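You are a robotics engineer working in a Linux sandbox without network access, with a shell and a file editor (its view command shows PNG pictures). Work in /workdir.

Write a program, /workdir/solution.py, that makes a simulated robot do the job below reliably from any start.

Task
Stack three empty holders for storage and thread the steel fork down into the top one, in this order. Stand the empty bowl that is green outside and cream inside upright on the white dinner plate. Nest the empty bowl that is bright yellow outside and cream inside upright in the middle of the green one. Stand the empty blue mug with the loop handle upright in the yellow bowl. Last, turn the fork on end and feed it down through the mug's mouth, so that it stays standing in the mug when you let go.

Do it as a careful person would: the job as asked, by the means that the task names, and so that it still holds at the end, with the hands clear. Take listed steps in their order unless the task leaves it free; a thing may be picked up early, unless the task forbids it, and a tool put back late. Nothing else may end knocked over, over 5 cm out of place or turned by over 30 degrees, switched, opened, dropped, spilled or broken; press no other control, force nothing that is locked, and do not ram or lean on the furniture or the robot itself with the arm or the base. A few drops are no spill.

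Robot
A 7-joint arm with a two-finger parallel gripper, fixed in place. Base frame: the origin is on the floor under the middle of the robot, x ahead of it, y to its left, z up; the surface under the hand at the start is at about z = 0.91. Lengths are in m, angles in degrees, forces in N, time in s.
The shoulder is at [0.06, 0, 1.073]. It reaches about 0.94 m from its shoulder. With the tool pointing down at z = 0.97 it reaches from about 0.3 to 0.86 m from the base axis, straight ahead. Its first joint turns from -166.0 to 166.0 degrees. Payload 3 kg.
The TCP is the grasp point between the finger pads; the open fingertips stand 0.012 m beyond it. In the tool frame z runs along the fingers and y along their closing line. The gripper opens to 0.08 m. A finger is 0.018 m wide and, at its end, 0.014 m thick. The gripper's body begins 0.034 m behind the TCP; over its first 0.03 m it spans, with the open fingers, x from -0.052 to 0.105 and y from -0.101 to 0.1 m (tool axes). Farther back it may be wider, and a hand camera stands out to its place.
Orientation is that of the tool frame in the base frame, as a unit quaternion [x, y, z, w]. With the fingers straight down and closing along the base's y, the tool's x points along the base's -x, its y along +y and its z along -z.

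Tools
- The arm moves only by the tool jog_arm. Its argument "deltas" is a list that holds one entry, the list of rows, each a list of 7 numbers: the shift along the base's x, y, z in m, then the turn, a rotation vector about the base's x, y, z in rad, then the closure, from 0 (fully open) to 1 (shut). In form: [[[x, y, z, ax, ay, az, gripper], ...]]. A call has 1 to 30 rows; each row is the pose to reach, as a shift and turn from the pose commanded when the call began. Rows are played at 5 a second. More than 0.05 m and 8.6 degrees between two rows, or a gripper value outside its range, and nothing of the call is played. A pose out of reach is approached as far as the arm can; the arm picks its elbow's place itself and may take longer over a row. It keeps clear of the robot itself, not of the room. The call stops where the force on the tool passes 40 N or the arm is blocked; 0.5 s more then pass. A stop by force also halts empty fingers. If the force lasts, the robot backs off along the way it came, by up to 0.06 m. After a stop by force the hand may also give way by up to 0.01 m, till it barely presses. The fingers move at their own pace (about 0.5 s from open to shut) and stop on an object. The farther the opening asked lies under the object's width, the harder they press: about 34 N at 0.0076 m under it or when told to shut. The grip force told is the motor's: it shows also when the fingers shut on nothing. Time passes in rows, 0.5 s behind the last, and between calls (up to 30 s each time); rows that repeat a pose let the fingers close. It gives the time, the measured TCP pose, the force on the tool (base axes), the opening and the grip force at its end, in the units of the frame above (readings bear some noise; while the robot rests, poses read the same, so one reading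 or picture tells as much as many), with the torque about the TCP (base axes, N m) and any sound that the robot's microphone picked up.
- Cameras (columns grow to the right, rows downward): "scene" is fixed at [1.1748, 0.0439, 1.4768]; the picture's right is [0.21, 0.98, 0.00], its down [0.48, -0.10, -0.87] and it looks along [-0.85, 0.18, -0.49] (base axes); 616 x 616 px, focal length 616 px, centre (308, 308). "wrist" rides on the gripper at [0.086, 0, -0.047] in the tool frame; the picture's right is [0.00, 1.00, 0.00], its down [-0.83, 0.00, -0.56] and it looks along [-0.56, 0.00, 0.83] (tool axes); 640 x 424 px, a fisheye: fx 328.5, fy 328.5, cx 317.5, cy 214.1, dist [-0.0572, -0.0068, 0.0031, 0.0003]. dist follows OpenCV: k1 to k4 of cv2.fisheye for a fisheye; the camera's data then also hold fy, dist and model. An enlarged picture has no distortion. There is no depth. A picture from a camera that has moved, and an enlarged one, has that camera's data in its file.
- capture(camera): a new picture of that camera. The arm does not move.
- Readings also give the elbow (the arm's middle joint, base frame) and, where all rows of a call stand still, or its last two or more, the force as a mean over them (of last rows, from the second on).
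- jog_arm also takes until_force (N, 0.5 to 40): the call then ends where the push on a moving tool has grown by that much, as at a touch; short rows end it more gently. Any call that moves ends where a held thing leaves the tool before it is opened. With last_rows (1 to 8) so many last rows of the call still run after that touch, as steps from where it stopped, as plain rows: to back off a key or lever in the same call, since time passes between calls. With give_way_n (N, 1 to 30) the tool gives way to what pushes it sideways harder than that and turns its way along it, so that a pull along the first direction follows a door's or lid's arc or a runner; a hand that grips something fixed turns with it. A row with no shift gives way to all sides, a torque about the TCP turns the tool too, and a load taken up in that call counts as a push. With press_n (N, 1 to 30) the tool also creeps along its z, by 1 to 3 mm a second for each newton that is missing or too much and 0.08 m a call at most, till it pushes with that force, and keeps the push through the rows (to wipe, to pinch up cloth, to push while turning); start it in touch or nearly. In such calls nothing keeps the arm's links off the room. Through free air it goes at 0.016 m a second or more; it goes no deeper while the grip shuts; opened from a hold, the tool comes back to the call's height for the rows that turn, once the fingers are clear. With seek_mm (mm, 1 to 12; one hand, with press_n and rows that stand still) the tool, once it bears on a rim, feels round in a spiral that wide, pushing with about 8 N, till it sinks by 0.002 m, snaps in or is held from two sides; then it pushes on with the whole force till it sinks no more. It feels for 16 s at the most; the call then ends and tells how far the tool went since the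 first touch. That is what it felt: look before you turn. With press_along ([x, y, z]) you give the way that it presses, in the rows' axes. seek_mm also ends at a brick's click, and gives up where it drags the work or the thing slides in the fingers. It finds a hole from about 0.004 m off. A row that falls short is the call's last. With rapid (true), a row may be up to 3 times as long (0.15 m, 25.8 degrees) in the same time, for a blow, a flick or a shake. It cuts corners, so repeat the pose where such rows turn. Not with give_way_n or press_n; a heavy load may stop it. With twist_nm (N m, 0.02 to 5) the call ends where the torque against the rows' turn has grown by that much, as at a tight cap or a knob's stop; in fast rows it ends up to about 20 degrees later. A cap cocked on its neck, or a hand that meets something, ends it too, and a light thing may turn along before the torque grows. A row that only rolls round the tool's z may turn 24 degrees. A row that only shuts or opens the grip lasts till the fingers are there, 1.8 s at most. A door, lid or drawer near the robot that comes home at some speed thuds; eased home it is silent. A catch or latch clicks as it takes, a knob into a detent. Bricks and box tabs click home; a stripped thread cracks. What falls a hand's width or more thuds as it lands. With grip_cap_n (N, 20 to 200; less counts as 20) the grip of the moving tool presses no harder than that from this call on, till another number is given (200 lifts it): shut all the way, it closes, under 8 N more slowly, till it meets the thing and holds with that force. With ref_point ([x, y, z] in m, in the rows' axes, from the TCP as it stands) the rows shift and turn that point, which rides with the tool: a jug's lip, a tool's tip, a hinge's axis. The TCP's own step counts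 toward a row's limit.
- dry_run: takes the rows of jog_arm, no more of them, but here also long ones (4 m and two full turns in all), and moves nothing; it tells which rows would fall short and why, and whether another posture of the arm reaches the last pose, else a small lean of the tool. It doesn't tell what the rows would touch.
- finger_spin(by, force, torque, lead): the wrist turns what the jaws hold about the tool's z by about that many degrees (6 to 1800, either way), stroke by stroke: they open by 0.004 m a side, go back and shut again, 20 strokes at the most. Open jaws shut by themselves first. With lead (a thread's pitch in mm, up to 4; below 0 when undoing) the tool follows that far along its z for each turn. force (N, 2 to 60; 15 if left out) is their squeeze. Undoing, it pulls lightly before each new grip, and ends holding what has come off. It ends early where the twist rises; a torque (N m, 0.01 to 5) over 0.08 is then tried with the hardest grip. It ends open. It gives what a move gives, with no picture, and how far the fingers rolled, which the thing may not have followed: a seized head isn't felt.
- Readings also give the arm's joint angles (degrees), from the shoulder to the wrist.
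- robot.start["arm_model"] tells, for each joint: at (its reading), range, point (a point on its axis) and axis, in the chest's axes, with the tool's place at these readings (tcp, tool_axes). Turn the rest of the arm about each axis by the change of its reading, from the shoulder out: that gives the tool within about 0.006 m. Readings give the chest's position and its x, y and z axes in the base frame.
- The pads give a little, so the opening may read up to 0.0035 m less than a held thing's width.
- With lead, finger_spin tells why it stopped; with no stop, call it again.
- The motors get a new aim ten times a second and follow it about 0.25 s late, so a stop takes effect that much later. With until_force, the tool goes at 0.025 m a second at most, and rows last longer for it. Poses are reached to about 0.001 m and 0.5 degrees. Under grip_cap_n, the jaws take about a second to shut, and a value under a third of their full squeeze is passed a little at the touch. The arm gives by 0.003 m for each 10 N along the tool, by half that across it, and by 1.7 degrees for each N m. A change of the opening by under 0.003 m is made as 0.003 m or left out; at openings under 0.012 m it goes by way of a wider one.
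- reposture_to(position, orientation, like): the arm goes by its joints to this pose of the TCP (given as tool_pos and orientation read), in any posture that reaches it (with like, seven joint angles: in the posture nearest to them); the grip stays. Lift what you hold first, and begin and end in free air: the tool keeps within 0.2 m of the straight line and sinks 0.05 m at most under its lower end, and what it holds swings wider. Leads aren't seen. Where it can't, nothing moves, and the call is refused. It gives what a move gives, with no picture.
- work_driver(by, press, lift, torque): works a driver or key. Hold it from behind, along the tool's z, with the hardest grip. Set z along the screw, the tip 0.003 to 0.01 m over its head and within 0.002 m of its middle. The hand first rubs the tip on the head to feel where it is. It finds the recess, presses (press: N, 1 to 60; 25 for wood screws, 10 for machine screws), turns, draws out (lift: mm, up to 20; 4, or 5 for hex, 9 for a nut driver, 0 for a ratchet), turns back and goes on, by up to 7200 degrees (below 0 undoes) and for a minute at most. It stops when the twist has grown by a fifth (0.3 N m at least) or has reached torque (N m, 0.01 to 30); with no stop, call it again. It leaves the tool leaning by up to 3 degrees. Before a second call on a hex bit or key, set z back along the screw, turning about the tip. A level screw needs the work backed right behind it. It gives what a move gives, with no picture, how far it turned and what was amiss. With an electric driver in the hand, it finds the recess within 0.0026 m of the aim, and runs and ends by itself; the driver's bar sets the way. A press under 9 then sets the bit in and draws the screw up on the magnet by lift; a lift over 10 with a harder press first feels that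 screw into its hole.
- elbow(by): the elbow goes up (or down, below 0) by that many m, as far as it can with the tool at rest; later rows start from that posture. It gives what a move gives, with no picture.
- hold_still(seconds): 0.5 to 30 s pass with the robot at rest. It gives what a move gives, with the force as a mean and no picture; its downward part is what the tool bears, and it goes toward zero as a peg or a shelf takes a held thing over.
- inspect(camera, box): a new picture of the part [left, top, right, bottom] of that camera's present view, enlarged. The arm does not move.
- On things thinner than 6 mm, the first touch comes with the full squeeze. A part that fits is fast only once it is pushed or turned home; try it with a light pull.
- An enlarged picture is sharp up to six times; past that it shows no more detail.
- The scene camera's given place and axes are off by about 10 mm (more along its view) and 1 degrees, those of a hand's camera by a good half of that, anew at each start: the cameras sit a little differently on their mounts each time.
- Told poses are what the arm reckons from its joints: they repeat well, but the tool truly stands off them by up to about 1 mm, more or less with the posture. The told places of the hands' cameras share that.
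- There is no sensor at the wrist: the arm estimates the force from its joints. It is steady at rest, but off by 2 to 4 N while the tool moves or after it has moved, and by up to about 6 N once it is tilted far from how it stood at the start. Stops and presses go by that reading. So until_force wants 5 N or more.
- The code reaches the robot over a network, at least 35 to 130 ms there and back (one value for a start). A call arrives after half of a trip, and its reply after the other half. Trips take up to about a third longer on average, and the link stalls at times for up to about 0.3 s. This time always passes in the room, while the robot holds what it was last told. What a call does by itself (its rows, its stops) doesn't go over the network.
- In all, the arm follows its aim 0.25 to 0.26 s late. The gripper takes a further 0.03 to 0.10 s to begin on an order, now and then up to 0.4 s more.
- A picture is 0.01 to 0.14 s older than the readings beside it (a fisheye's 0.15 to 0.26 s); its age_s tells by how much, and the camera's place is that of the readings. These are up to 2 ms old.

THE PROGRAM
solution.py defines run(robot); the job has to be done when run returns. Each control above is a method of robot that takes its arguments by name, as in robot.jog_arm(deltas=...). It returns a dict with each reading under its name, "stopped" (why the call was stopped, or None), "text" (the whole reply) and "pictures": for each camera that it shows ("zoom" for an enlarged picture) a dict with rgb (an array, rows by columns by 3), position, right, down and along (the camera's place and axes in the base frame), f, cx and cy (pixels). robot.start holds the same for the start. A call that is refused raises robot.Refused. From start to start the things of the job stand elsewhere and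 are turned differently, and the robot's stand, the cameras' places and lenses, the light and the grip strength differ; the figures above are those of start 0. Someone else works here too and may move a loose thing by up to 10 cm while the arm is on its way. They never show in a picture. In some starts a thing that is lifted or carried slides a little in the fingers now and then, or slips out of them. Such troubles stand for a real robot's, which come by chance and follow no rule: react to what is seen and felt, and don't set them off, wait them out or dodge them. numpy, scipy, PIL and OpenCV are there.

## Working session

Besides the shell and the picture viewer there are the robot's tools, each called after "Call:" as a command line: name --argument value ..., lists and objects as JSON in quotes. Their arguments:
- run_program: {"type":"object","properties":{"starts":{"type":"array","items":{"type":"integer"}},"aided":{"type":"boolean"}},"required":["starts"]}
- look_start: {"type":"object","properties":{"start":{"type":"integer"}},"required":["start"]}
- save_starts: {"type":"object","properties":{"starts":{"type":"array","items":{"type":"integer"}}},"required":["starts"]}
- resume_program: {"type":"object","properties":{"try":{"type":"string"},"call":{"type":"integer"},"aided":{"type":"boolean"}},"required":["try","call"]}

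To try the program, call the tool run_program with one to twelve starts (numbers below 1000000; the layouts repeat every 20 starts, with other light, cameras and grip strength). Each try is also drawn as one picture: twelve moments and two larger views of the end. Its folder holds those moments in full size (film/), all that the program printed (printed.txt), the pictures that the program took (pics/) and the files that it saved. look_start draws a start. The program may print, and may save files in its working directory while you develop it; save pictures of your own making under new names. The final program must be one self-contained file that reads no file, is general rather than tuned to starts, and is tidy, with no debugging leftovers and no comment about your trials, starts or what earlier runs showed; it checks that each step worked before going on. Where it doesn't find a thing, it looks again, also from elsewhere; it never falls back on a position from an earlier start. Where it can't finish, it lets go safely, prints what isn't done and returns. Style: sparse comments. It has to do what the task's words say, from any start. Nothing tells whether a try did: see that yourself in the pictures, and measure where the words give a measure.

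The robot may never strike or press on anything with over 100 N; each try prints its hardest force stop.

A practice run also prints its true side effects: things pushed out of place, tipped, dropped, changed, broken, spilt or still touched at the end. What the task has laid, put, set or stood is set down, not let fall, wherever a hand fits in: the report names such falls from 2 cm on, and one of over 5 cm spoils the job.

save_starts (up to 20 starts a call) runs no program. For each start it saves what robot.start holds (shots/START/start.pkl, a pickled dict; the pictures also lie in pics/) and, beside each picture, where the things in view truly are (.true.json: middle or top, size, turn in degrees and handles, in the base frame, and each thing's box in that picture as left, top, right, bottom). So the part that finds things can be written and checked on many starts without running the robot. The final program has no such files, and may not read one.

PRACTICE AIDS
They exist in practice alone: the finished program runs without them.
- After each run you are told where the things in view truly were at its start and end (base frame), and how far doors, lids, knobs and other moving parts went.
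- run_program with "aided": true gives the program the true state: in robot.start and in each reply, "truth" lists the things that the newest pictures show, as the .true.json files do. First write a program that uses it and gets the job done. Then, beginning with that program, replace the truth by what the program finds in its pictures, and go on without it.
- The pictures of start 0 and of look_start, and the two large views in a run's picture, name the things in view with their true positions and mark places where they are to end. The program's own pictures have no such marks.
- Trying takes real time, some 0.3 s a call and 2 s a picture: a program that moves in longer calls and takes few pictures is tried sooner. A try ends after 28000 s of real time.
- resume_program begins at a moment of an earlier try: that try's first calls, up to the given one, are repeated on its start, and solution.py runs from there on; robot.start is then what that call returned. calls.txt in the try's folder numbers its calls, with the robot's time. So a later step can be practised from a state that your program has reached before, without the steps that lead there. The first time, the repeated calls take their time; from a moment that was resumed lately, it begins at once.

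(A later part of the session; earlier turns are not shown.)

View /tmp/a.png

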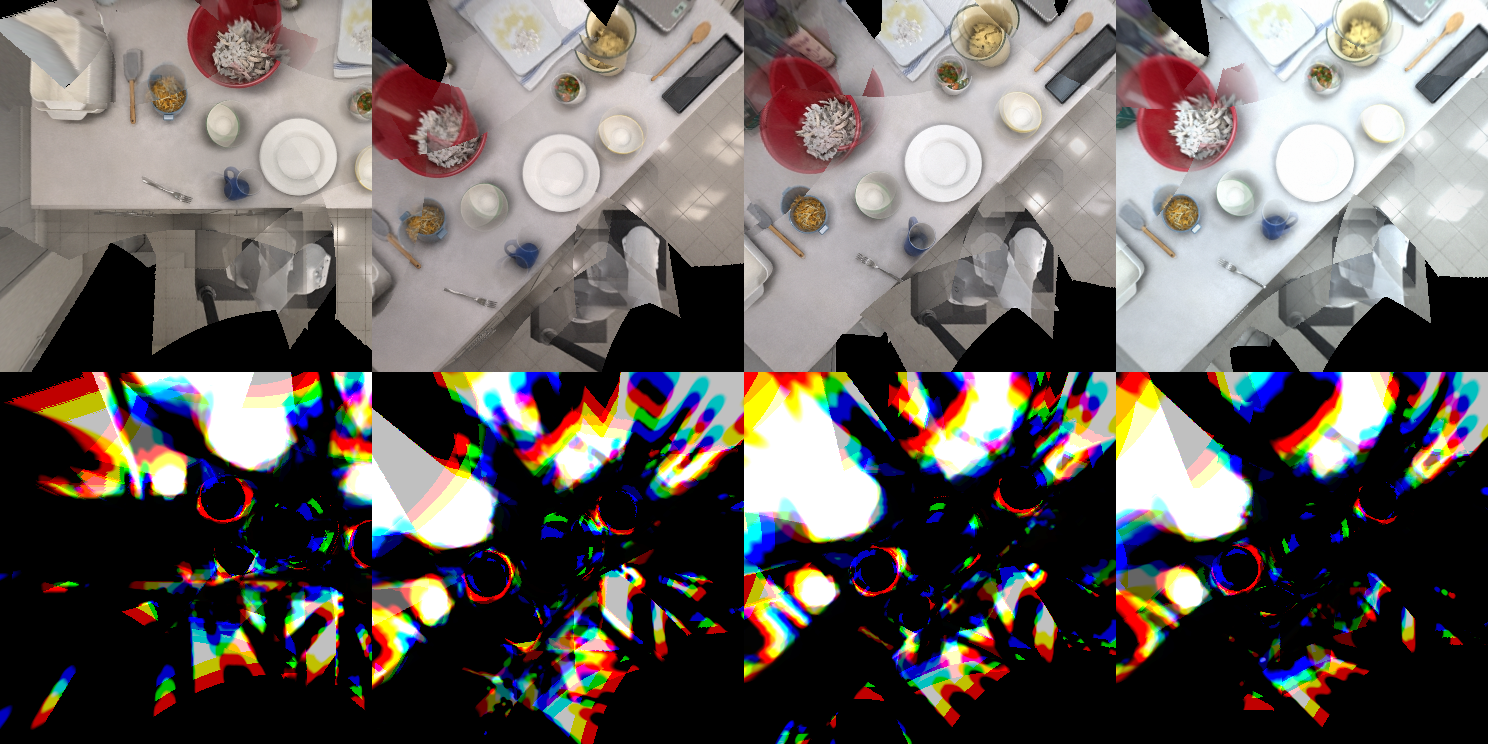

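View /tmp/b.png

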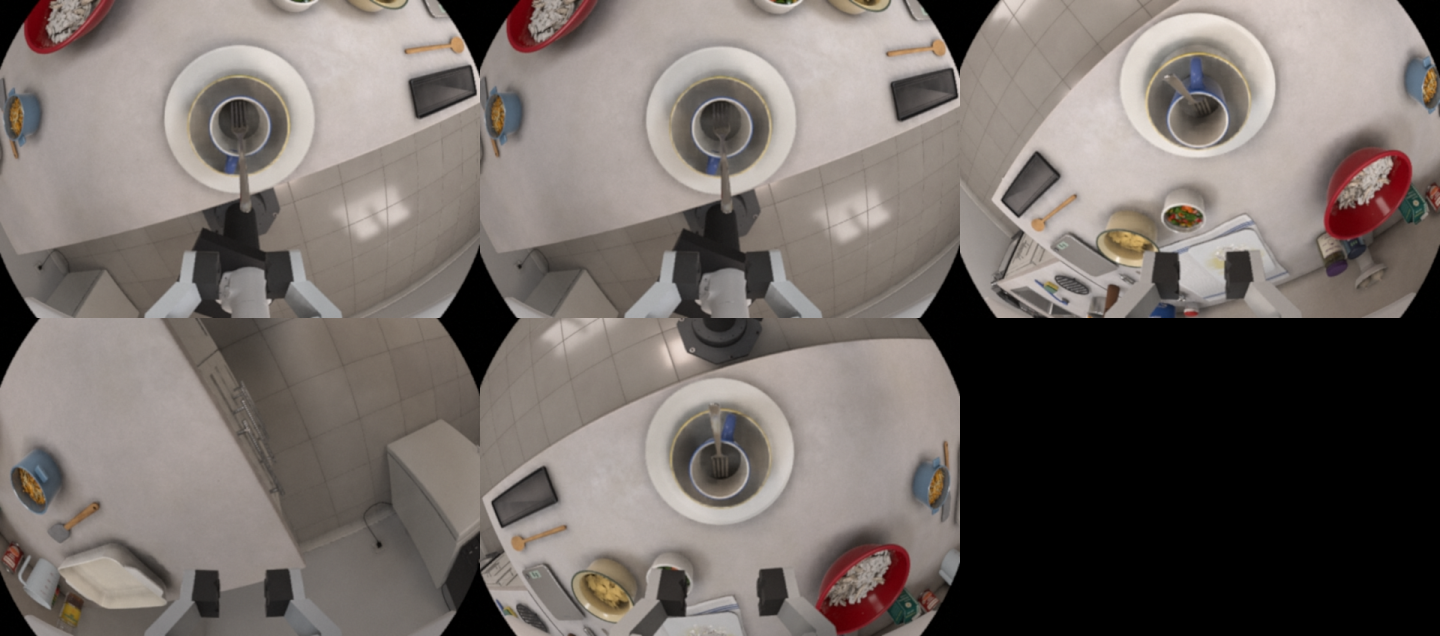

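```bash
cd /workdir && cat dev/build.sh && cat dev/p0_head.py dev/p1_view.py dev/p2_rim.py
```

```text
#!/bin/sh
cd /workdir/dev
cat p0_head.py p1_view.py p2_rim.py p3_fork.py p4_arm.py p5_job.py > ../solution.py
[ "$1" = final ] || cat dbg.py >> ../solution.py
python -c "compile(open('../solution.py').read(), 's', 'exec')" && wc -l ../solution.py
"""Stack two bowls and a mug on the plate, then stand the fork in the mug.

Poses are [x, y, z, yaw, pitch, roll]; yaw is not wrapped, as it goes with the last joint.
"""
from collections import namedtuple
from copy import copy
from functools import cached_property

import cv2
import numpy as np
from scipy.optimize import least_squares
from scipy.spatial.transform import Rotation

UP = np.array([0.0, 0.0, 1.0])
COUNTER = 0.91

# profile: (radius, depth under the rim) down the outside; seam: radius at which the colour begins;
# wall, lean and bite: where, how slanted and how deep the rim is pinched
Shape = namedtuple("Shape", "profile seam wall lean bite")
BOWL = Shape(((0.075, 0), (0.0715, 0.013), (0.066, 0.026), (0.058, 0.038), (0.046, 0.051), (0.031, 0.068)),
             0.0730, 0.0725, 19.0, 0.007)
MUG = Shape(((0.039, 0), (0.039, 0.02), (0.039, 0.04), (0.039, 0.065), (0.039, 0.095)), 0.0378, 0.0368, 0.0, 0.016)
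MUG_DEPTH = 0.087
PLATE = Shape(((0.135, 0), (0.075, 0.025)), 0.1345, 0.0, 0.0, 0.0)
SHAPES = {"plate": PLATE, "green": BOWL, "yellow": BOWL, "mug": MUG}
TITLES = {"plate": "plate", "green": "green bowl", "yellow": "yellow bowl", "mug": "mug", "fork": "fork"}

# rise: from the plate's foot to the stacked rim; slack: how far off the middle of `within` it may stand
Step = namedtuple("Step", "onto rise within slack")
STEPS = {"green": Step("plate", 0.074, "plate", 0.022), "yellow": Step("green", 0.099, "plate", 0.032),
         "mug": Step("yellow", 0.138, "yellow", 0.02)}
ORDER = (*STEPS, "fork")


class Trouble(Exception):
    """A step did not work, but may be tried again."""


class Blocked(Trouble):
    """The arm could not go the chosen way."""


class Lost(Exception):
    """The job can't be finished."""


def heading(degrees):
    a = np.radians(degrees)
    return np.stack([np.cos(a), np.sin(a), np.zeros_like(a)], -1)


def bearing(p):
    return np.degrees(np.arctan2(p[..., 1], p[..., 0]))


def wrap(degrees):
    return (degrees + 180) % 360 - 180


def unit(v):
    return v / (np.linalg.norm(v, axis=-1, keepdims=True) + 1e-12)


def apart(a, b):
    return np.hypot(a[..., 0] - b[..., 0], a[..., 1] - b[..., 1])


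def tilt(normal):
    return np.degrees(np.arccos(np.clip(normal[2], -1, 1)))


def ramp(x, low, high):
    return np.clip((x - low) / (high - low), 0, 1)


def height(name):
    return SHAPES[name].profile[-1][1]


def stacked(name):
    return COUNTER + STEPS[name].rise


def disc(radius):
    return cv2.getStructuringElement(cv2.MORPH_ELLIPSE, (2 * radius + 1, 2 * radius + 1))


def combinations(*values):
    return np.stack(np.meshgrid(*values, indexing="ij"), -1).reshape(-1, len(values))


def grid(centre, half, step, z):
    d = np.arange(-half, half + step / 2, step)
    return combinations(centre[0] + d, centre[1] + d, [z]).reshape(len(d), len(d), 3)


def tipping(normal):
    """The least turn that takes the upright to this normal."""
    return Rotation.from_quat([-normal[1], normal[0], 0, 1 + normal[2]]).as_matrix()


def circle(centre, normal, radius, angles):
    return centre + radius * heading(angles) @ tipping(normal).T


def within_reach(points):
    r = np.hypot(points[..., 0], points[..., 1])
    return (r > 0.25) & (r < 0.92) & (np.abs(bearing(points)) < 140)


class View:
    """A picture, with its camera's model and the colour maps drawn from it."""

    def __init__(self, picture, mount=(0.0,) * 6, screens=()):
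        self.rgb = np.asarray(picture["rgb"])
        self.focal = np.array([picture["f"], picture.get("fy", picture["f"])])
        self.middle = np.array([picture["cx"], picture["cy"]])
        self.lens = picture["dist"] if picture.get("model") == "fisheye" else None
        axes = np.column_stack([picture["right"], picture["down"], picture["along"]])
        self.told = np.array(picture["position"], float), Rotation.from_matrix(axes).as_matrix()
        self.screens = tuple(screens)
        self.correct(mount)

    def correct(self, mount):
        position, axes = self.told
        self.position = position + axes @ mount[:3]
        self.axes = axes @ Rotation.from_rotvec(mount[3:]).as_matrix()
        self.__dict__.pop("sight", None)

    def without(self, *screens):
        """The same view, blind where these clouds of points cover it."""
        view = copy(self)
        view.screens += screens
        view.__dict__.pop("sight", None)
        return view

    def pixels(self, points):
        d = (points - self.position) @ self.axes
        if self.lens is None:
            scale = 1 / np.maximum(d[..., 2], 1e-4)
        else:
            r = np.hypot(d[..., 0], d[..., 1]) + 1e-12
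            t = np.minimum(np.arctan2(r, d[..., 2]), 1.5)
            scale = t * np.polyval([*self.lens[::-1], 1], t * t) / r
        return d[..., :2] * scale[..., None] * self.focal + self.middle

    @staticmethod
    def read(image, pixels):
        flat = np.clip(pixels, -9, 9000).reshape(-1, 2).astype(np.float32)
        count = len(flat)
        flat = np.pad(flat, ((0, -count % 1024), (0, 0))).reshape(-1, 1024, 2)
        values = cv2.remap(image, flat, None, cv2.INTER_LINEAR, borderMode=cv2.BORDER_CONSTANT)
        return values.reshape(-1)[:count].reshape(pixels.shape[:-1])

    def sample(self, image, points):
        """Values of a map at points in space, and whether each is in sight."""
        pixels = self.pixels(points)
        return self.read(image, pixels), self.read(self.sight, pixels) > 0.99

    @cached_property
    def sight(self):
        mask = np.ones(self.rgb.shape[:2], np.uint8)
        if self.lens is not None:
            black = (cv2.blur(self.rgb, (5, 5)).max(2) < 14).astype(np.uint8)
            labels = cv2.connectedComponents(black)[1]
            corners = labels[[0, 0, -1, -1], [0, -1, 0, -1]]
            mask[np.isin(labels, corners[corners > 0])] = 0
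        for points in self.screens:
            cv2.fillConvexPoly(mask, cv2.convexHull(self.pixels(points).clip(-2000, 2000).astype(np.int32)), 0)
        return cv2.erode(mask, disc(5), borderValue=1).astype(np.float32)

    @cached_property
    def balanced(self):
        """Colours scaled so that the common grey of the picture is 1."""
        rgb = self.rgb.astype(np.float32) + 1
        top, low = rgb.max(2), rgb.min(2)
        grey = (top - low < 0.25 * top) & (top > 70) & (top < 250)
        pool = rgb[grey] if grey.sum() > 2000 else rgb.reshape(-1, 3)
        return rgb / (np.median(pool / pool.mean(1, keepdims=True), 0) * np.median(pool.mean(1)))

    @cached_property
    def light(self):
        return np.log(self.balanced.mean(2) + 0.05)

    @cached_property
    def chroma(self):
        r, g, b = cv2.split(self.balanced)
        return {"green": g - 0.7 * r - 0.3 * b - np.maximum(b - g, 0),
                "yellow": (r + g) / 2 - b - 2 * np.maximum(g - 1.05 * r, 0) - 2 * np.maximum(r - 1.25 * g, 0),
                "mug": b - (r + g) / 2 - np.maximum(g - b, 0) - 0.5 * np.maximum(g - r, 0)}

    @cached_property
    def tint(self):
        """For each thing, how surely a pixel has its colour."""
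        top = self.balanced.max(2) + 0.08
        limits = {"green": (0.12, 0.28), "yellow": (0.30, 0.50), "mug": (0.24, 0.38)}
        return {name: ramp(self.chroma[name] / top, *limits[name]) for name in limits}

    @cached_property
    def hue(self):
        """For each thing, how far a pixel leans towards its colour."""
        top = self.balanced.max(2) + 0.4
        return {name: chroma / top for name, chroma in self.chroma.items()}

    @cached_property
    def rising(self):
        """For each thing, a map that steps up outwards across its rim."""
        return {"plate": -0.6 * self.light, **{name: hue - 0.12 * self.light for name, hue in self.hue.items()}}

    @cached_property
    def slope(self):
        smooth = cv2.GaussianBlur(self.light, (0, 0), 0.8)
        return cv2.Sobel(smooth, -1, 1, 0) / 8, cv2.Sobel(smooth, -1, 0, 1) / 8

    @cached_property
    def busy(self):
        return ramp(np.hypot(*self.slope), 0.015, 0.04)

    @cached_property
    def clutter(self):
        """Where the picture shows something bulky in place of the bare counter."""
        marks = ((self.busy > 0.3) | (self.vivid > 0.22)).astype(np.uint8)
        marks = cv2.morphologyEx(marks, cv2.MORPH_CLOSE, disc(7))
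        return cv2.blur(cv2.morphologyEx(marks, cv2.MORPH_OPEN, disc(7)).astype(np.float32), (7, 7))

    @cached_property
    def vivid(self):
        smooth = cv2.GaussianBlur(self.balanced, (0, 0), 1.0)
        return (smooth.max(2) - smooth.min(2)) / (smooth.max(2) + 0.08)


def mean_seen(values, seen, least=0.5):
    return (values * seen).sum(-1) / np.maximum(seen.sum(-1), least * seen.shape[-1])


def vessel_score(view, name, centres):
    """How well a coloured wall with a pale inside fits at each of these rim centres."""
    shape, tint = SHAPES[name], view.tint[name]
    c, radius = centres[:, None], shape.profile[0][0]
    facing = bearing(view.position - centres)[:, None]
    near = heading(facing + np.arange(-60, 61, 20))
    wall, shown = [], []
    for (r0, d0), (r1, d1) in zip(shape.profile[:3], shape.profile[1:4]):
        points = c + near * (r0 + r1) / 2 - UP * (d0 + d1) / 2
        value, seen = view.sample(tint, points)
        outward = unit(near * (d1 - d0) - UP * (r0 - r1))
        wall.append(value)
        shown.append(seen & ((unit(view.position - points) * outward).sum(-1) > 0.05))
    inside = view.sample(tint, c + 0.75 * radius * heading(facing + np.arange(0, 360, 30)))[0]
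    beside = view.sample(tint, c + 1.25 * radius * heading(facing + np.arange(90, 271, 30)))[0]
    return mean_seen(np.hstack(wall), np.hstack(shown), 0.3) - 1.5 * inside.mean(1) - beside.mean(1)


def spot(view, name, level=None):
    """Roughly where a slanting view shows a coloured vessel, or None."""
    centres = grid([0, 0], 0.92, 0.01, level or COUNTER + height(name)).reshape(-1, 3)
    centres = centres[within_reach(centres) & (view.read(view.sight, view.pixels(centres)) > 0)]
    if not len(centres):
        return None
    scores = vessel_score(view, name, centres)
    return centres[scores.argmax()] if scores.max() > 0.5 else None


Edges = namedtuple("Edges", "angles pixels normals")
RIM_ANGLES = np.arange(0, 360, 3.0)


def rim_edges(view, name, centre, normal, reach):
    """Edge pixels within reach (m) of a rim's outline, and the share of the rim that is in sight."""
    radius = SHAPES[name].seam
    points = circle(centre, normal, radius, RIM_ANGLES)
    pixels = view.pixels(points)
    along = unit(view.pixels(circle(centre, normal, radius, RIM_ANGLES + 0.5)) - pixels)
    across = along[:, ::-1] * [1, -1]
    across *= np.sign(((view.pixels(points + 0.01 * (points - centre)) - pixels) * across).sum(1))[:, None]
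    span = np.maximum(reach * view.focal[0] / np.linalg.norm(points - view.position, axis=1), 2.5)
    steps = np.arange(-np.ceil(span.max()) - 3, np.ceil(span.max()) + 3.1, 0.5)
    lines = pixels[:, None] + steps[:, None] * across[:, None]
    values = sum(view.read(view.rising[name], lines + k * along[:, None]) for k in range(-2, 3)) / 5
    rise = np.zeros_like(values)
    rise[:, 3:-3] = (values[:, 6:] + values[:, 5:-1] - values[:, 1:-5] - values[:, :-6]) / 2
    if name != "plate":
        rise[:, 6:] *= 1 - view.read(view.tint[name], lines)[:, :-6]
    rise[(np.abs(steps) > span[:, None]) | (view.read(view.sight, lines) < 0.99)] = 0
    seen = view.read(view.sight, pixels) > 0.99
    rows, k = np.arange(len(rise)), rise.argmax(1).clip(1, len(steps) - 2)
    before, peak, after = rise[rows, k - 1], rise[rows, k], rise[rows, k + 1]
    shift = steps[k] + 0.25 * (after - before) / np.maximum(2 * peak - before - after, 1e-6)
    good = seen & (peak > 0.012) & (before > 0) & (after > 0)
    return Edges(RIM_ANGLES[good], (pixels + shift[:, None] * across)[good], across[good]), seen.mean()


def misfit(view, name, centre, normal, edges):
    pixels = view.pixels(circle(centre, normal, SHAPES[name].seam, edges.angles))
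    return ((pixels - edges.pixels) * edges.normals).sum(1)


Rim = namedtuple("Rim", "centre normal support edges")


def fit_rim(view, name, centre, normal=UP, free=False, reaches=(0.014, 0.006, 0.003, 0.0015)):
    """Fit a rim to the picture: sideways only, or with its height and tilt free too."""
    def placed(x):
        if not free:
            return centre + np.r_[x, 0], normal
        return centre + x[:3], unit(normal + np.r_[x[3:], 0] / SHAPES[name].seam)

    x = np.zeros(5 if free else 2)
    for reach in reaches:
        edges, in_sight = rim_edges(view, name, *placed(x), reach)
        if len(edges.angles) < 15:
            return None
        x = least_squares(lambda x: np.r_[misfit(view, name, *placed(x), edges), 30 * x], x,
                          loss="cauchy", f_scale=max(0.7, 200 * reach), x_scale=0.001).x
    tolerance = max(1.2, 0.0007 * view.focal[0] / np.linalg.norm(centre - view.position))
    close = np.abs(misfit(view, name, *placed(x), edges)) < tolerance
    support = close.sum() / len(RIM_ANGLES) / max(in_sight, 0.4)
    return Rim(*placed(x), support, Edges(*(part[close] for part in edges)))


def ring_peaks(view, name, around, half, count=3):
    """Places in a level square where edges of the thing's colour form a ring of its size."""
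    radius = SHAPES[name].seam
    cell = float(np.clip(1.4 * abs(view.position[2] - around[2]) / view.focal[0], 0.001, 0.0025))
    points = grid(around, half + radius + 0.01, cell, around[2])
    flat, seen = view.sample(view.rising[name], points)
    seen = cv2.erode(seen.astype(np.uint8), np.ones((7, 7)))
    flat = cv2.GaussianBlur(flat, (0, 0), 1.2)
    dx, dy = cv2.Sobel(flat, -1, 0, 1) / 8, cv2.Sobel(flat, -1, 1, 0) / 8
    size = np.hypot(dx, dy) + 1e-9
    strength = ramp(size, 0.002, 0.012) * seen
    slack = disc(round(0.003 / cell))
    m = round(radius / cell) + 1
    inner = points[m:-m, m:-m]
    n, votes, chances = len(inner), 0, 0
    for x, y, _ in heading(np.arange(0, 360, 7.5)):
        i, j = m + round(x * radius / cell), m + round(y * radius / cell)
        part = np.s_[i:i + n, j:j + n]
        votes += cv2.dilate(strength[part] * ramp((dx[part] * x + dy[part] * y) / size[part], 0.85, 0.96), slack)
        chances += seen[part]
    score = cv2.GaussianBlur((votes / np.maximum(chances, 28) * within_reach(inner)).astype(np.float32), (0, 0), 1.5)
    peaks = []
    while len(peaks) < count and score.max() > 0.25:
        peaks.append(inner[np.unravel_index(score.argmax(), score.shape)])
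        score[np.linalg.norm(inner - peaks[-1], axis=2) < 0.015] = 0
    return peaks


def looks_right(view, name, rim):
    """A pale inside, and for a vessel its own colour along the rim."""
    inside = np.vstack([circle(rim.centre, rim.normal, k * SHAPES[name].seam, RIM_ANGLES) for k in (0.85, 0.6, 0.3)])
    vivid, seen = view.sample(view.vivid, inside)
    if not seen.any() or np.percentile(vivid[seen], 70) > 0.18:
        return False
    if name == "plate":
        return rim.support > 0.6
    lines = rim.edges.pixels[:, None] + np.array([-4.0, 0, 1, 2, 3])[:, None] * rim.edges.normals[:, None]
    hues = {other: view.read(hue, lines) for other, hue in view.hue.items()}
    gains = {other: np.percentile(h[:, 1:].max(1) - np.maximum(h[:, 0], 0), 75) for other, h in hues.items()}
    glare = view.read(view.rgb[..., 0], lines[:, 0]) > 245
    needed = {"green": 0.045, "yellow": 0.11, "mug": 0.13}[name] * (1 - 0.6 * glare.mean())
    return gains.pop(name) - max(0, *gains.values()) > needed


def find_rim(view, name, around, half):
    """The rim of a thing near the given point and about level with it, or None."""
    fits = [fit_rim(view, name, peak, free=True, reaches=(0.008, 0.004, 0.002, 0.0015))
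            for peak in ring_peaks(view, name, around, half)]
    fits = [rim for rim in fits if rim and rim.support > 0.5 and len(rim.edges.angles) >= 30
            and abs(rim.centre[2] - around[2]) < 0.025 and tilt(rim.normal) < 25 and looks_right(view, name, rim)]
    if not fits:
        return None
    rim = max(fits, key=lambda rim: rim.support * len(rim.edges.angles))
    ray = rim.centre - view.position
    distance = np.linalg.norm(ray)
    if abs(rim.centre[2] - around[2]) < 0.004 + 0.02 * distance and tilt(rim.normal) < 2 + 8 * distance:
        level = fit_rim(view, name, view.position + ray * (around[2] - view.position[2]) / ray[2], reaches=(0.005, 0.003))
        return rim._replace(centre=level.centre, normal=UP) if level else rim
    return rim


def search(view, name):
    """The rim of a thing on the counter, anywhere in a view, or None."""
    place = spot(view, name) if name in STEPS else None
    middle = np.r_[(view.position + 0.35 * view.axes[:, 2])[:2], COUNTER + height(name)]
    return (place is not None and find_rim(view, name, place, 0.03)) or find_rim(view, name, middle, 0.4)


def solid(name, rim, margin=0.002):
    """Points all over the outside of a thing."""
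    return np.vstack([circle(rim.centre - depth * rim.normal, rim.normal, radius + margin, RIM_ANGLES[::3])
                      for radius, depth in SHAPES[name].profile])


def slid(hold, droop, slide):
    """A held rim after it has drooped (degrees) and slid along the fingers."""
    turn = Rotation.from_euler("x", droop, degrees=True)
    return hold._replace(centre=turn.apply(hold.centre) + slide * UP, normal=turn.apply(hold.normal))


def fit_slide(view, name, hold, position, axes):
    """The droop and slide that best lay a held vessel's rim along the edge of its colour, and how well."""
    shape, gaps = SHAPES[name], (0.0007, 0.002, 0.005, 0.01)
    radii, depths = np.array(shape.profile).T
    spokes = heading(RIM_ANGLES[::2]) @ tipping(-hold.normal).T
    outer = np.vstack([hold.centre + np.interp(gap, depths, radii) * spokes - gap * hold.normal for gap in gaps])
    inner = np.vstack([hold.centre + (shape.seam - gap) * spokes for gap in gaps])
    outward = np.tile(spokes - np.tan(np.radians(shape.lean)) * hold.normal, (len(gaps), 1))
    options = combinations(np.arange(-30, 30.1), np.arange(-0.012, 0.036, 0.001))
    turns = (axes @ Rotation.from_euler("x", options[:, :1], degrees=True).as_matrix()).transpose(0, 2, 1)
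    walls, mouths = (position + points @ turns + options[:, None, 1:] * axes[:, 2] for points in (outer, inner))
    facing = (unit(view.position - walls) * (outward @ turns)).sum(-1) > 0.15
    (wall, wall_seen), (mouth, mouth_seen) = (view.sample(view.tint[name], points) for points in (walls, mouths))
    scores = mean_seen(wall - mouth, facing & wall_seen & mouth_seen, 0.2)
    return options[scores > scores.max() - 0.02].mean(0), scores.max()


def handle_side(views, rim):
    """The level direction in which the mug's handle points."""
    sides = heading(np.arange(0, 360, 4.0))
    loop = np.array([(0.052, 0.016), (0.063, 0.019), (0.071, 0.03), (0.073, 0.042), (0.068, 0.056)])
    points = rim.centre + (sides[:, None] * loop[:, :1] - UP * loop[:, 1:]) @ tipping(rim.normal).T
    blue, looks = 0.2, 0.5
    for view in views:
        tint, seen = view.without(solid("mug", rim)).sample(view.tint["mug"], points)
        blue, looks = blue + tint * seen, looks + seen
    scores = (blue / looks).mean(1)
    return sides[sum(np.roll(scores, k) for k in (-1, 0, 1)).argmax()]


def calibrate(sightings):
    """The hand camera's error on its mount, from rims that it saw from several sides."""
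    names = sorted({name for _, name, _ in sightings})
    start = np.array([np.median([rim.centre for _, n, rim in sightings if n == name], 0) for name in names])
    start[:, 2] = [COUNTER + height(name) for name in names]

    def errors(x):
        centres = dict(zip(names, start + np.pad(x[6:].reshape(-1, 2), ((0, 0), (0, 1)))))
        for view in {view for view, _, _ in sightings}:
            view.correct(x[:6])
        parts = [misfit(view, name, centres[name], UP, rim.edges) for view, name, rim in sightings]
        return np.concatenate(parts + [x[:3] / 0.006, x[3:6] / 0.012])

    x = np.zeros(6 + 2 * len(names))
    for scale in (3.0, 0.7):
        x = least_squares(errors, x, loss="cauchy", f_scale=scale, x_scale=0.001).x
    return x[:6]
```

```bash
cd /workdir && cat dev/p3_fork.py dev/p4_arm.py
```

```text
# The fork as it lies: distance from its middle towards the tines, half width, height
FORK = np.array([(-0.0975, 0.0020, 0.0020), (-0.094, 0.0048, 0.0022), (-0.088, 0.0053, 0.0025), (-0.060, 0.0050, 0.0045),
                 (-0.040, 0.0045, 0.0060), (-0.020, 0.0035, 0.0085), (0.000, 0.0025, 0.0115), (0.012, 0.0021, 0.0130),
                 (0.020, 0.0040, 0.0120), (0.030, 0.0085, 0.0090), (0.040, 0.0113, 0.0050), (0.050, 0.0123, 0.0025),
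                 (0.060, 0.0123, 0.0035), (0.075, 0.0117, 0.0085), (0.0975, 0.0107, 0.0205)])
TIP = np.array([FORK[-1, 0], 0.0, FORK[-1, 2]])
Placing = namedtuple("Placing", "origin axes score")


def fork_edge(along):
    return np.column_stack([np.interp(along, FORK[:, 0], FORK[:, k]) for k in range(3)])


FORK_SIDE = fork_edge(np.r_[-0.0975, -0.096, np.arange(-0.094, 0.01, 0.004), np.arange(0.012, 0.098, 0.002)])
OUTLINE = np.vstack([FORK_SIDE[::-1], FORK_SIDE * [1, -1, 1]])


def best_outline(view, origins, axes, costs=0, outline=OUTLINE):
    """Of these places for the fork, the one whose outline runs best along edges of the picture."""
    pixels = view.pixels(origins[:, None] + outline @ axes.transpose(0, 2, 1))
    tx, ty = np.moveaxis(unit(np.gradient(pixels, axis=1)), -1, 0)
    gx, gy = (view.read(part, pixels) for part in view.slope)
    edge = np.maximum(np.abs(gx * ty - gy * tx) - np.abs(gx * tx + gy * ty), 0)
    scores = mean_seen(edge / (edge + 0.02), view.read(view.sight, pixels) > 0.99, 0.4)
    k = (scores - costs).argmax()
    return Placing(origins[k], axes[k], scores[k])


def fit_fork(view, fork, stages, pivot=(0, 0, 0), stiffness=0.0, outline=OUTLINE):
    """Refine a fork's place; a stage has the (range, step) of shifts along (mm) and turns about its axes."""
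    for stage in stages:
        spans = (stage.get(key, (0, 1)) for key in ("x", "y", "z", "roll", "pitch", "yaw"))
        moves = combinations(*(np.arange(-half, half + step / 2, step) for half, step in spans))
        axes = fork.axes @ Rotation.from_rotvec(moves[:, 3:], degrees=True).as_matrix()
        origins = fork.origin + (pivot + moves[:, :3] / 1000) @ fork.axes.T - axes @ pivot
        fork = best_outline(view, origins, axes, stiffness * np.abs(moves).sum(1), outline)
    return fork


def fit_lying_fork(view, fork):
    stages = [dict(x=(18, 3), y=(8, 1), yaw=(6, 1)), dict(x=(3, 0.5), y=(1, 0.3), yaw=(1, 0.25))]
    flipped = Placing(fork.origin, fork.axes * [-1, -1, 1], 0)
    return max((fit_fork(view, f, stages) for f in (fork, flipped)), key=lambda f: f.score)


def fit_standing_fork(view, mug):
    """The best fit for the handle of a fork that leans in this mug."""
    side, lean, offset = combinations(np.arange(0, 360, 2.0), np.arange(18, 42, 1.5), [-0.012, 0, 0.012]).T
    axes = Rotation.from_euler("ZY", np.column_stack([side, 90 + lean]), degrees=True).as_matrix()
    tips = mug.centre - MUG_DEPTH * mug.normal - 0.026 * heading(side) + offset[:, None] * heading(side + 90)
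    handle = OUTLINE[OUTLINE[:, 0] < 0.005]
    origins = tips - axes @ [TIP[0], 0, 0.01]
    end_on = (unit(origins - view.position) * axes[..., 0]).sum(1) > 0.88
    fork = best_outline(view, origins, axes, end_on, handle)
    return fit_fork(view, fork, [dict(x=(8, 4), y=(3, 0.75), z=(12, 4), yaw=(3, 0.75))], outline=handle)


def fork_candidates(views, around, half, count=4):
    """Places on the counter where a grey strip of the fork's size has bare ground all round it."""
    cell = 0.002
    points = grid(around, half + 0.14, cell, COUNTER + 0.007)
    steel = marked = weight = 0
    for view in views:
        busy, seen = view.sample(view.busy, points)
        coloured = ramp(view.sample(view.vivid, points)[0], 0.2, 0.3)
        share = (seen / ((points - view.position) ** 2).sum(-1) ** 2).astype(np.float32)
        steel += share * cv2.dilate(busy, disc(2)) * (1 - cv2.dilate(coloured, disc(2)))
        marked += share * np.maximum(busy, coloured)
        weight += share
    steel, marked = steel / (weight + 1e-6), marked / (weight + 1e-6)
    usable = (steel > 0.4) & (cv2.blur(marked, (25, 25)) < 0.55) & within_reach(points)
    centres = points[70:-70:2, 70:-70:2][usable[70:-70:2, 70:-70:2]]
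    if not len(centres):
        return []
    shaft, head = np.arange(-0.09, 0.03, 0.012), np.arange(0.04, 0.095, 0.012)
    flank = np.vstack([combinations(shaft[:-1], [0.014, 0.021]), combinations(head, [0.024])])
    ends = combinations([-0.125, -0.115, 0.115, 0.125], [-0.004, 0, 0.004])

    def cover(image, part, turned):
        spots = (centres[:, None, :2] + part @ turned[:2, :2].T - points[0, 0, :2]) / cell
        return View.read(image, spots[..., ::-1]).mean(1)

    turns = Rotation.from_rotvec(np.arange(0, 360, 4)[:, None] * UP, degrees=True).as_matrix()
    scores = np.array([np.minimum(cover(steel, combinations(shaft, [0]), t),
                                  cover(steel, combinations(head, [-0.009, 0, 0.009]), t))
                       - cover(marked, flank, t) - cover(marked, flank * [1, -1], t) - cover(marked, ends, t)
                       for t in turns])
    found = []
    while len(found) < count and scores.max() > 0.2:
        i, j = np.unravel_index(scores.argmax(), scores.shape)
        found.append(Placing(np.r_[centres[j, :2], COUNTER], turns[i], scores[i, j]))
        scores[:, np.linalg.norm(centres - centres[j], axis=1) < 0.05] = 0
    return found


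def find_fork(view, around, half):
    fits = [fit_lying_fork(view, fork) for fork in fork_candidates([view], around, half)]
    return max((fork for fork in fits if fork.score > 0.58), key=lambda fork: fork.score, default=None)


def likeliest_fork(views):
    def worth(fork):
        nearest = sorted(views, key=lambda view: np.linalg.norm(view.position - fork.origin))
        return np.mean([fit_lying_fork(view, fork).score for view in nearest[:3]]) + 0.3 * fork.score

    return max(fork_candidates(views, np.zeros(3), 0.9, count=10), key=worth, default=None)


SAFE = 1.09  # a hand at this height passes over the dishes
SHUT, EASED = 1.0, 0.75
SHOULDER = np.array([0.06, 0.0, 1.073])
DOWN = np.diag([-1.0, 1.0, -1.0])
HAND = np.vstack([combinations([-0.03, 0.03], np.linspace(-0.101, 0.101, 9), [-0.034, -0.07]),
                  combinations([-0.052], [-0.02, 0.02], [-0.055, -0.09]),
                  combinations([0.075, 0.095, 0.112], [-0.015, 0.015], [-0.035, -0.07]),
                  *(circle(-back * UP, UP, 0.06, np.arange(0, 360, 45.0)) for back in (0.12, 0.17))])


def axes_of(poses):
    angles = (poses[..., 3:] * [-1, 1, 1]).reshape(-1, 3)
    return (DOWN @ Rotation.from_euler("ZYX", angles, degrees=True).as_matrix()).reshape(*poses.shape[:-1], 3, 3)


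def angles_of(axes, near):
    """Yaw, pitch and roll of these tool axes, with the yaw nearest to the given one."""
    yaw, pitch, roll = Rotation.from_matrix(DOWN @ axes).as_euler("ZYX", degrees=True) * [-1, 1, 1]
    return np.array([near + wrap(yaw - near), pitch, roll])


def pose_with(point, place, angles):
    """The pose with these angles that brings a point of the tool frame to a place."""
    pose = np.r_[place, angles]
    return shifted(pose, -axes_of(pose) @ point)


def shifted(poses, shift):
    return np.concatenate([poses[..., :3] + shift, poses[..., 3:]], -1)


def drawn_back(poses, distance):
    return shifted(poses, -distance * axes_of(poses)[..., 2])


def at_height(poses, z):
    return shifted(poses, (z - poses[..., 2:3]) * UP)


def raised(poses, z=SAFE):
    """The poses lifted to at least this height, and drawn in as far as the arm's length needs."""
    poses, along = at_height(poses, np.maximum(poses[..., 2:3], z)), axes_of(poses)[..., 2]
    for _ in range(4):
        wrist = poses[..., :3] - 0.207 * along - SHOULDER
        span = np.hypot(np.linalg.norm(np.cross(wrist, along), axis=-1) - 0.088, (wrist * along).sum(-1))
        poses = shifted(poses, -np.maximum(span - 0.695, 0)[..., None] * heading(bearing(poses)))
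    return poses


def carried(poses, points=HAND):
    return poses[..., None, :3] + points @ np.swapaxes(axes_of(poses), -1, -2)


def between(a, b, share):
    """A pose part of the way from a to b, on an arc round the robot."""
    def blend(p, q):
        return p + (q - p) * share
    poses = a + (b - a) * np.asarray(share)[..., None]
    radius = blend(np.hypot(a[..., 0], a[..., 1]), np.hypot(b[..., 0], b[..., 1]))
    poses[..., :2] = radius[..., None] * heading(blend(bearing(a), bearing(b)))[..., :2]
    return poses


class Arm:
    def __init__(self, robot):
        self.robot, self.closure = robot, 0.0
        model, chest = robot.start["arm_model"], np.array(robot.start["chest position"])
        self.zero, self.limits = np.radians(model["at"]), np.array(model["range"], float)
        self.limits[0] = -135, 135  # the robot's column stands behind
        self.limits[3, 0] = 30  # the elbow is straight well before its stop
        self.pivots, self.shafts = np.array(model["point"]) + chest, unit(np.array(model["axis"], float))
        self.tool = np.array(model["tcp"]) + chest, np.array(model["tool_axes"]).T
        self.note(robot.start)

    def note(self, reply):
        self.position = np.array(reply["tool_pos"], float)
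        self.axes = Rotation.from_quat(reply["orientation"]).as_matrix()
        self.joints = np.radians(reply["joint angles"])
        self.pose = np.r_[self.position, angles_of(self.axes, np.degrees(self.joints @ [1, 0, 1, 0, 0, 0, -1]))]
        self.width, self.stopped = reply["gripper_width"], reply.get("stopped")

    def play(self, poses, **options):
        turns = Rotation.from_matrix(axes_of(poses) @ self.axes.T).as_rotvec()
        rows = np.column_stack([poses[:, :3] - self.position, turns, np.full(len(poses), self.closure)])
        self.note(self.robot.jog_arm(deltas=[rows.tolist()], **options))

    def move(self, *goals, step=0.03, touch=None):
        """Go through the goals, easing in and out of each; tell whether the last was reached."""
        legs, start = [], self.pose
        for goal in goals:
            fine = between(start, goal, np.linspace(0, 1, 21))
            length = np.linalg.norm(np.diff(fine[:, :3], axis=0), axis=1).max() * 20
            count = int(max(length / step, np.abs(goal - start)[3:].sum() / 5.4)) + 1
            share = np.arange(1, count + 1) / count
            legs.append(between(start, goal, share if touch else share * share * (3 - 2 * share)))
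            start = goal
        path = np.vstack(legs + [start])
        for part in np.array_split(path, -(-len(path) // 30)):
            self.play(part, **({"until_force": touch} if touch else {}))
            if self.stopped or np.linalg.norm(self.position - part[-1, :3]) > 0.006:
                return False
            if np.abs(self.pose - part[-1])[3:].max() > 2.5:
                return False
        return True

    def go(self, *goals, **options):
        if not self.move(*goals, **options):
            if self.closure == SHUT and not self.loaded:
                raise Trouble("the load slipped out of the fingers")
            raise Blocked(self.stopped or "the arm fell short")

    def grip(self, closure):
        self.closure = closure
        self.play(np.array([self.pose] * 4))

    @property
    def loaded(self):
        return self.closure == SHUT and self.width > 0.0015

    def to_base(self, points):
        return self.position + points @ self.axes.T

    def to_tool(self, points):
        return (points - self.position) @ self.axes

    def fingers(self):
        tip = combinations([-0.012, 0.012], self.width / 2 + np.array([-0.001, 0.018]), [0.013])
        root = combinations([-0.014, 0.014], self.width / 2 + np.array([0.0, 0.032]), [-0.036])
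        return [self.to_base(np.vstack([tip, root]) * [1, side, 1]) for side in (-1, 1)]

    def forward(self, joints):
        """Tool positions, tool axes and Jacobians for rows of joint angles."""
        axes, origin = np.tile(np.eye(3), (len(joints), 1, 1)), np.zeros((len(joints), 3))
        shafts, pivots = [], []
        for shaft, pivot, angle in zip(self.shafts, self.pivots, (joints - self.zero).T):
            shafts.append(axes @ shaft)
            pivots.append(axes @ pivot + origin)
            axes = axes @ Rotation.from_rotvec(np.outer(angle, shaft)).as_matrix()
            origin = pivots[-1] - axes @ pivot
        position, shafts = axes @ self.tool[0] + origin, np.stack(shafts, 1)
        swings = np.cross(shafts, position[:, None] - np.stack(pivots, 1))
        return position, axes @ self.tool[1], np.concatenate([swings, shafts], 2).transpose(0, 2, 1)

    def strain(self, *legs):
        """For rows of routes, a cost for nearing the joints' limits; 1 or more is out of range."""
        joints, start, worst = np.tile(self.joints, (len(legs[0]), 1)), self.pose, 0
        for goals in legs:
            for share in (*np.linspace(0, 1, 15)[1:], 1.0, 1.0):
                poses = between(start, goals, share)
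                position, axes, jacobian = self.forward(joints)
                turns = Rotation.from_matrix(axes_of(poses) @ axes.transpose(0, 2, 1)).as_rotvec()
                error = np.column_stack([poses[:, :3] - position, turns])
                square = jacobian @ jacobian.transpose(0, 2, 1) + 1e-4 * np.eye(6)
                joints = joints + np.einsum("nij,ni->nj", jacobian, np.linalg.solve(square, error[..., None])[..., 0])
                margins = np.minimum(np.degrees(joints) - self.limits[:, 0], self.limits[:, 1] - np.degrees(joints))
                worst = np.maximum(worst, (np.maximum(1 - margins / 25, 0) ** 2).sum(1))
            worst = np.maximum(worst, 200 * np.linalg.norm(error[:, :3], axis=1))
            start = goals
        return worst
```

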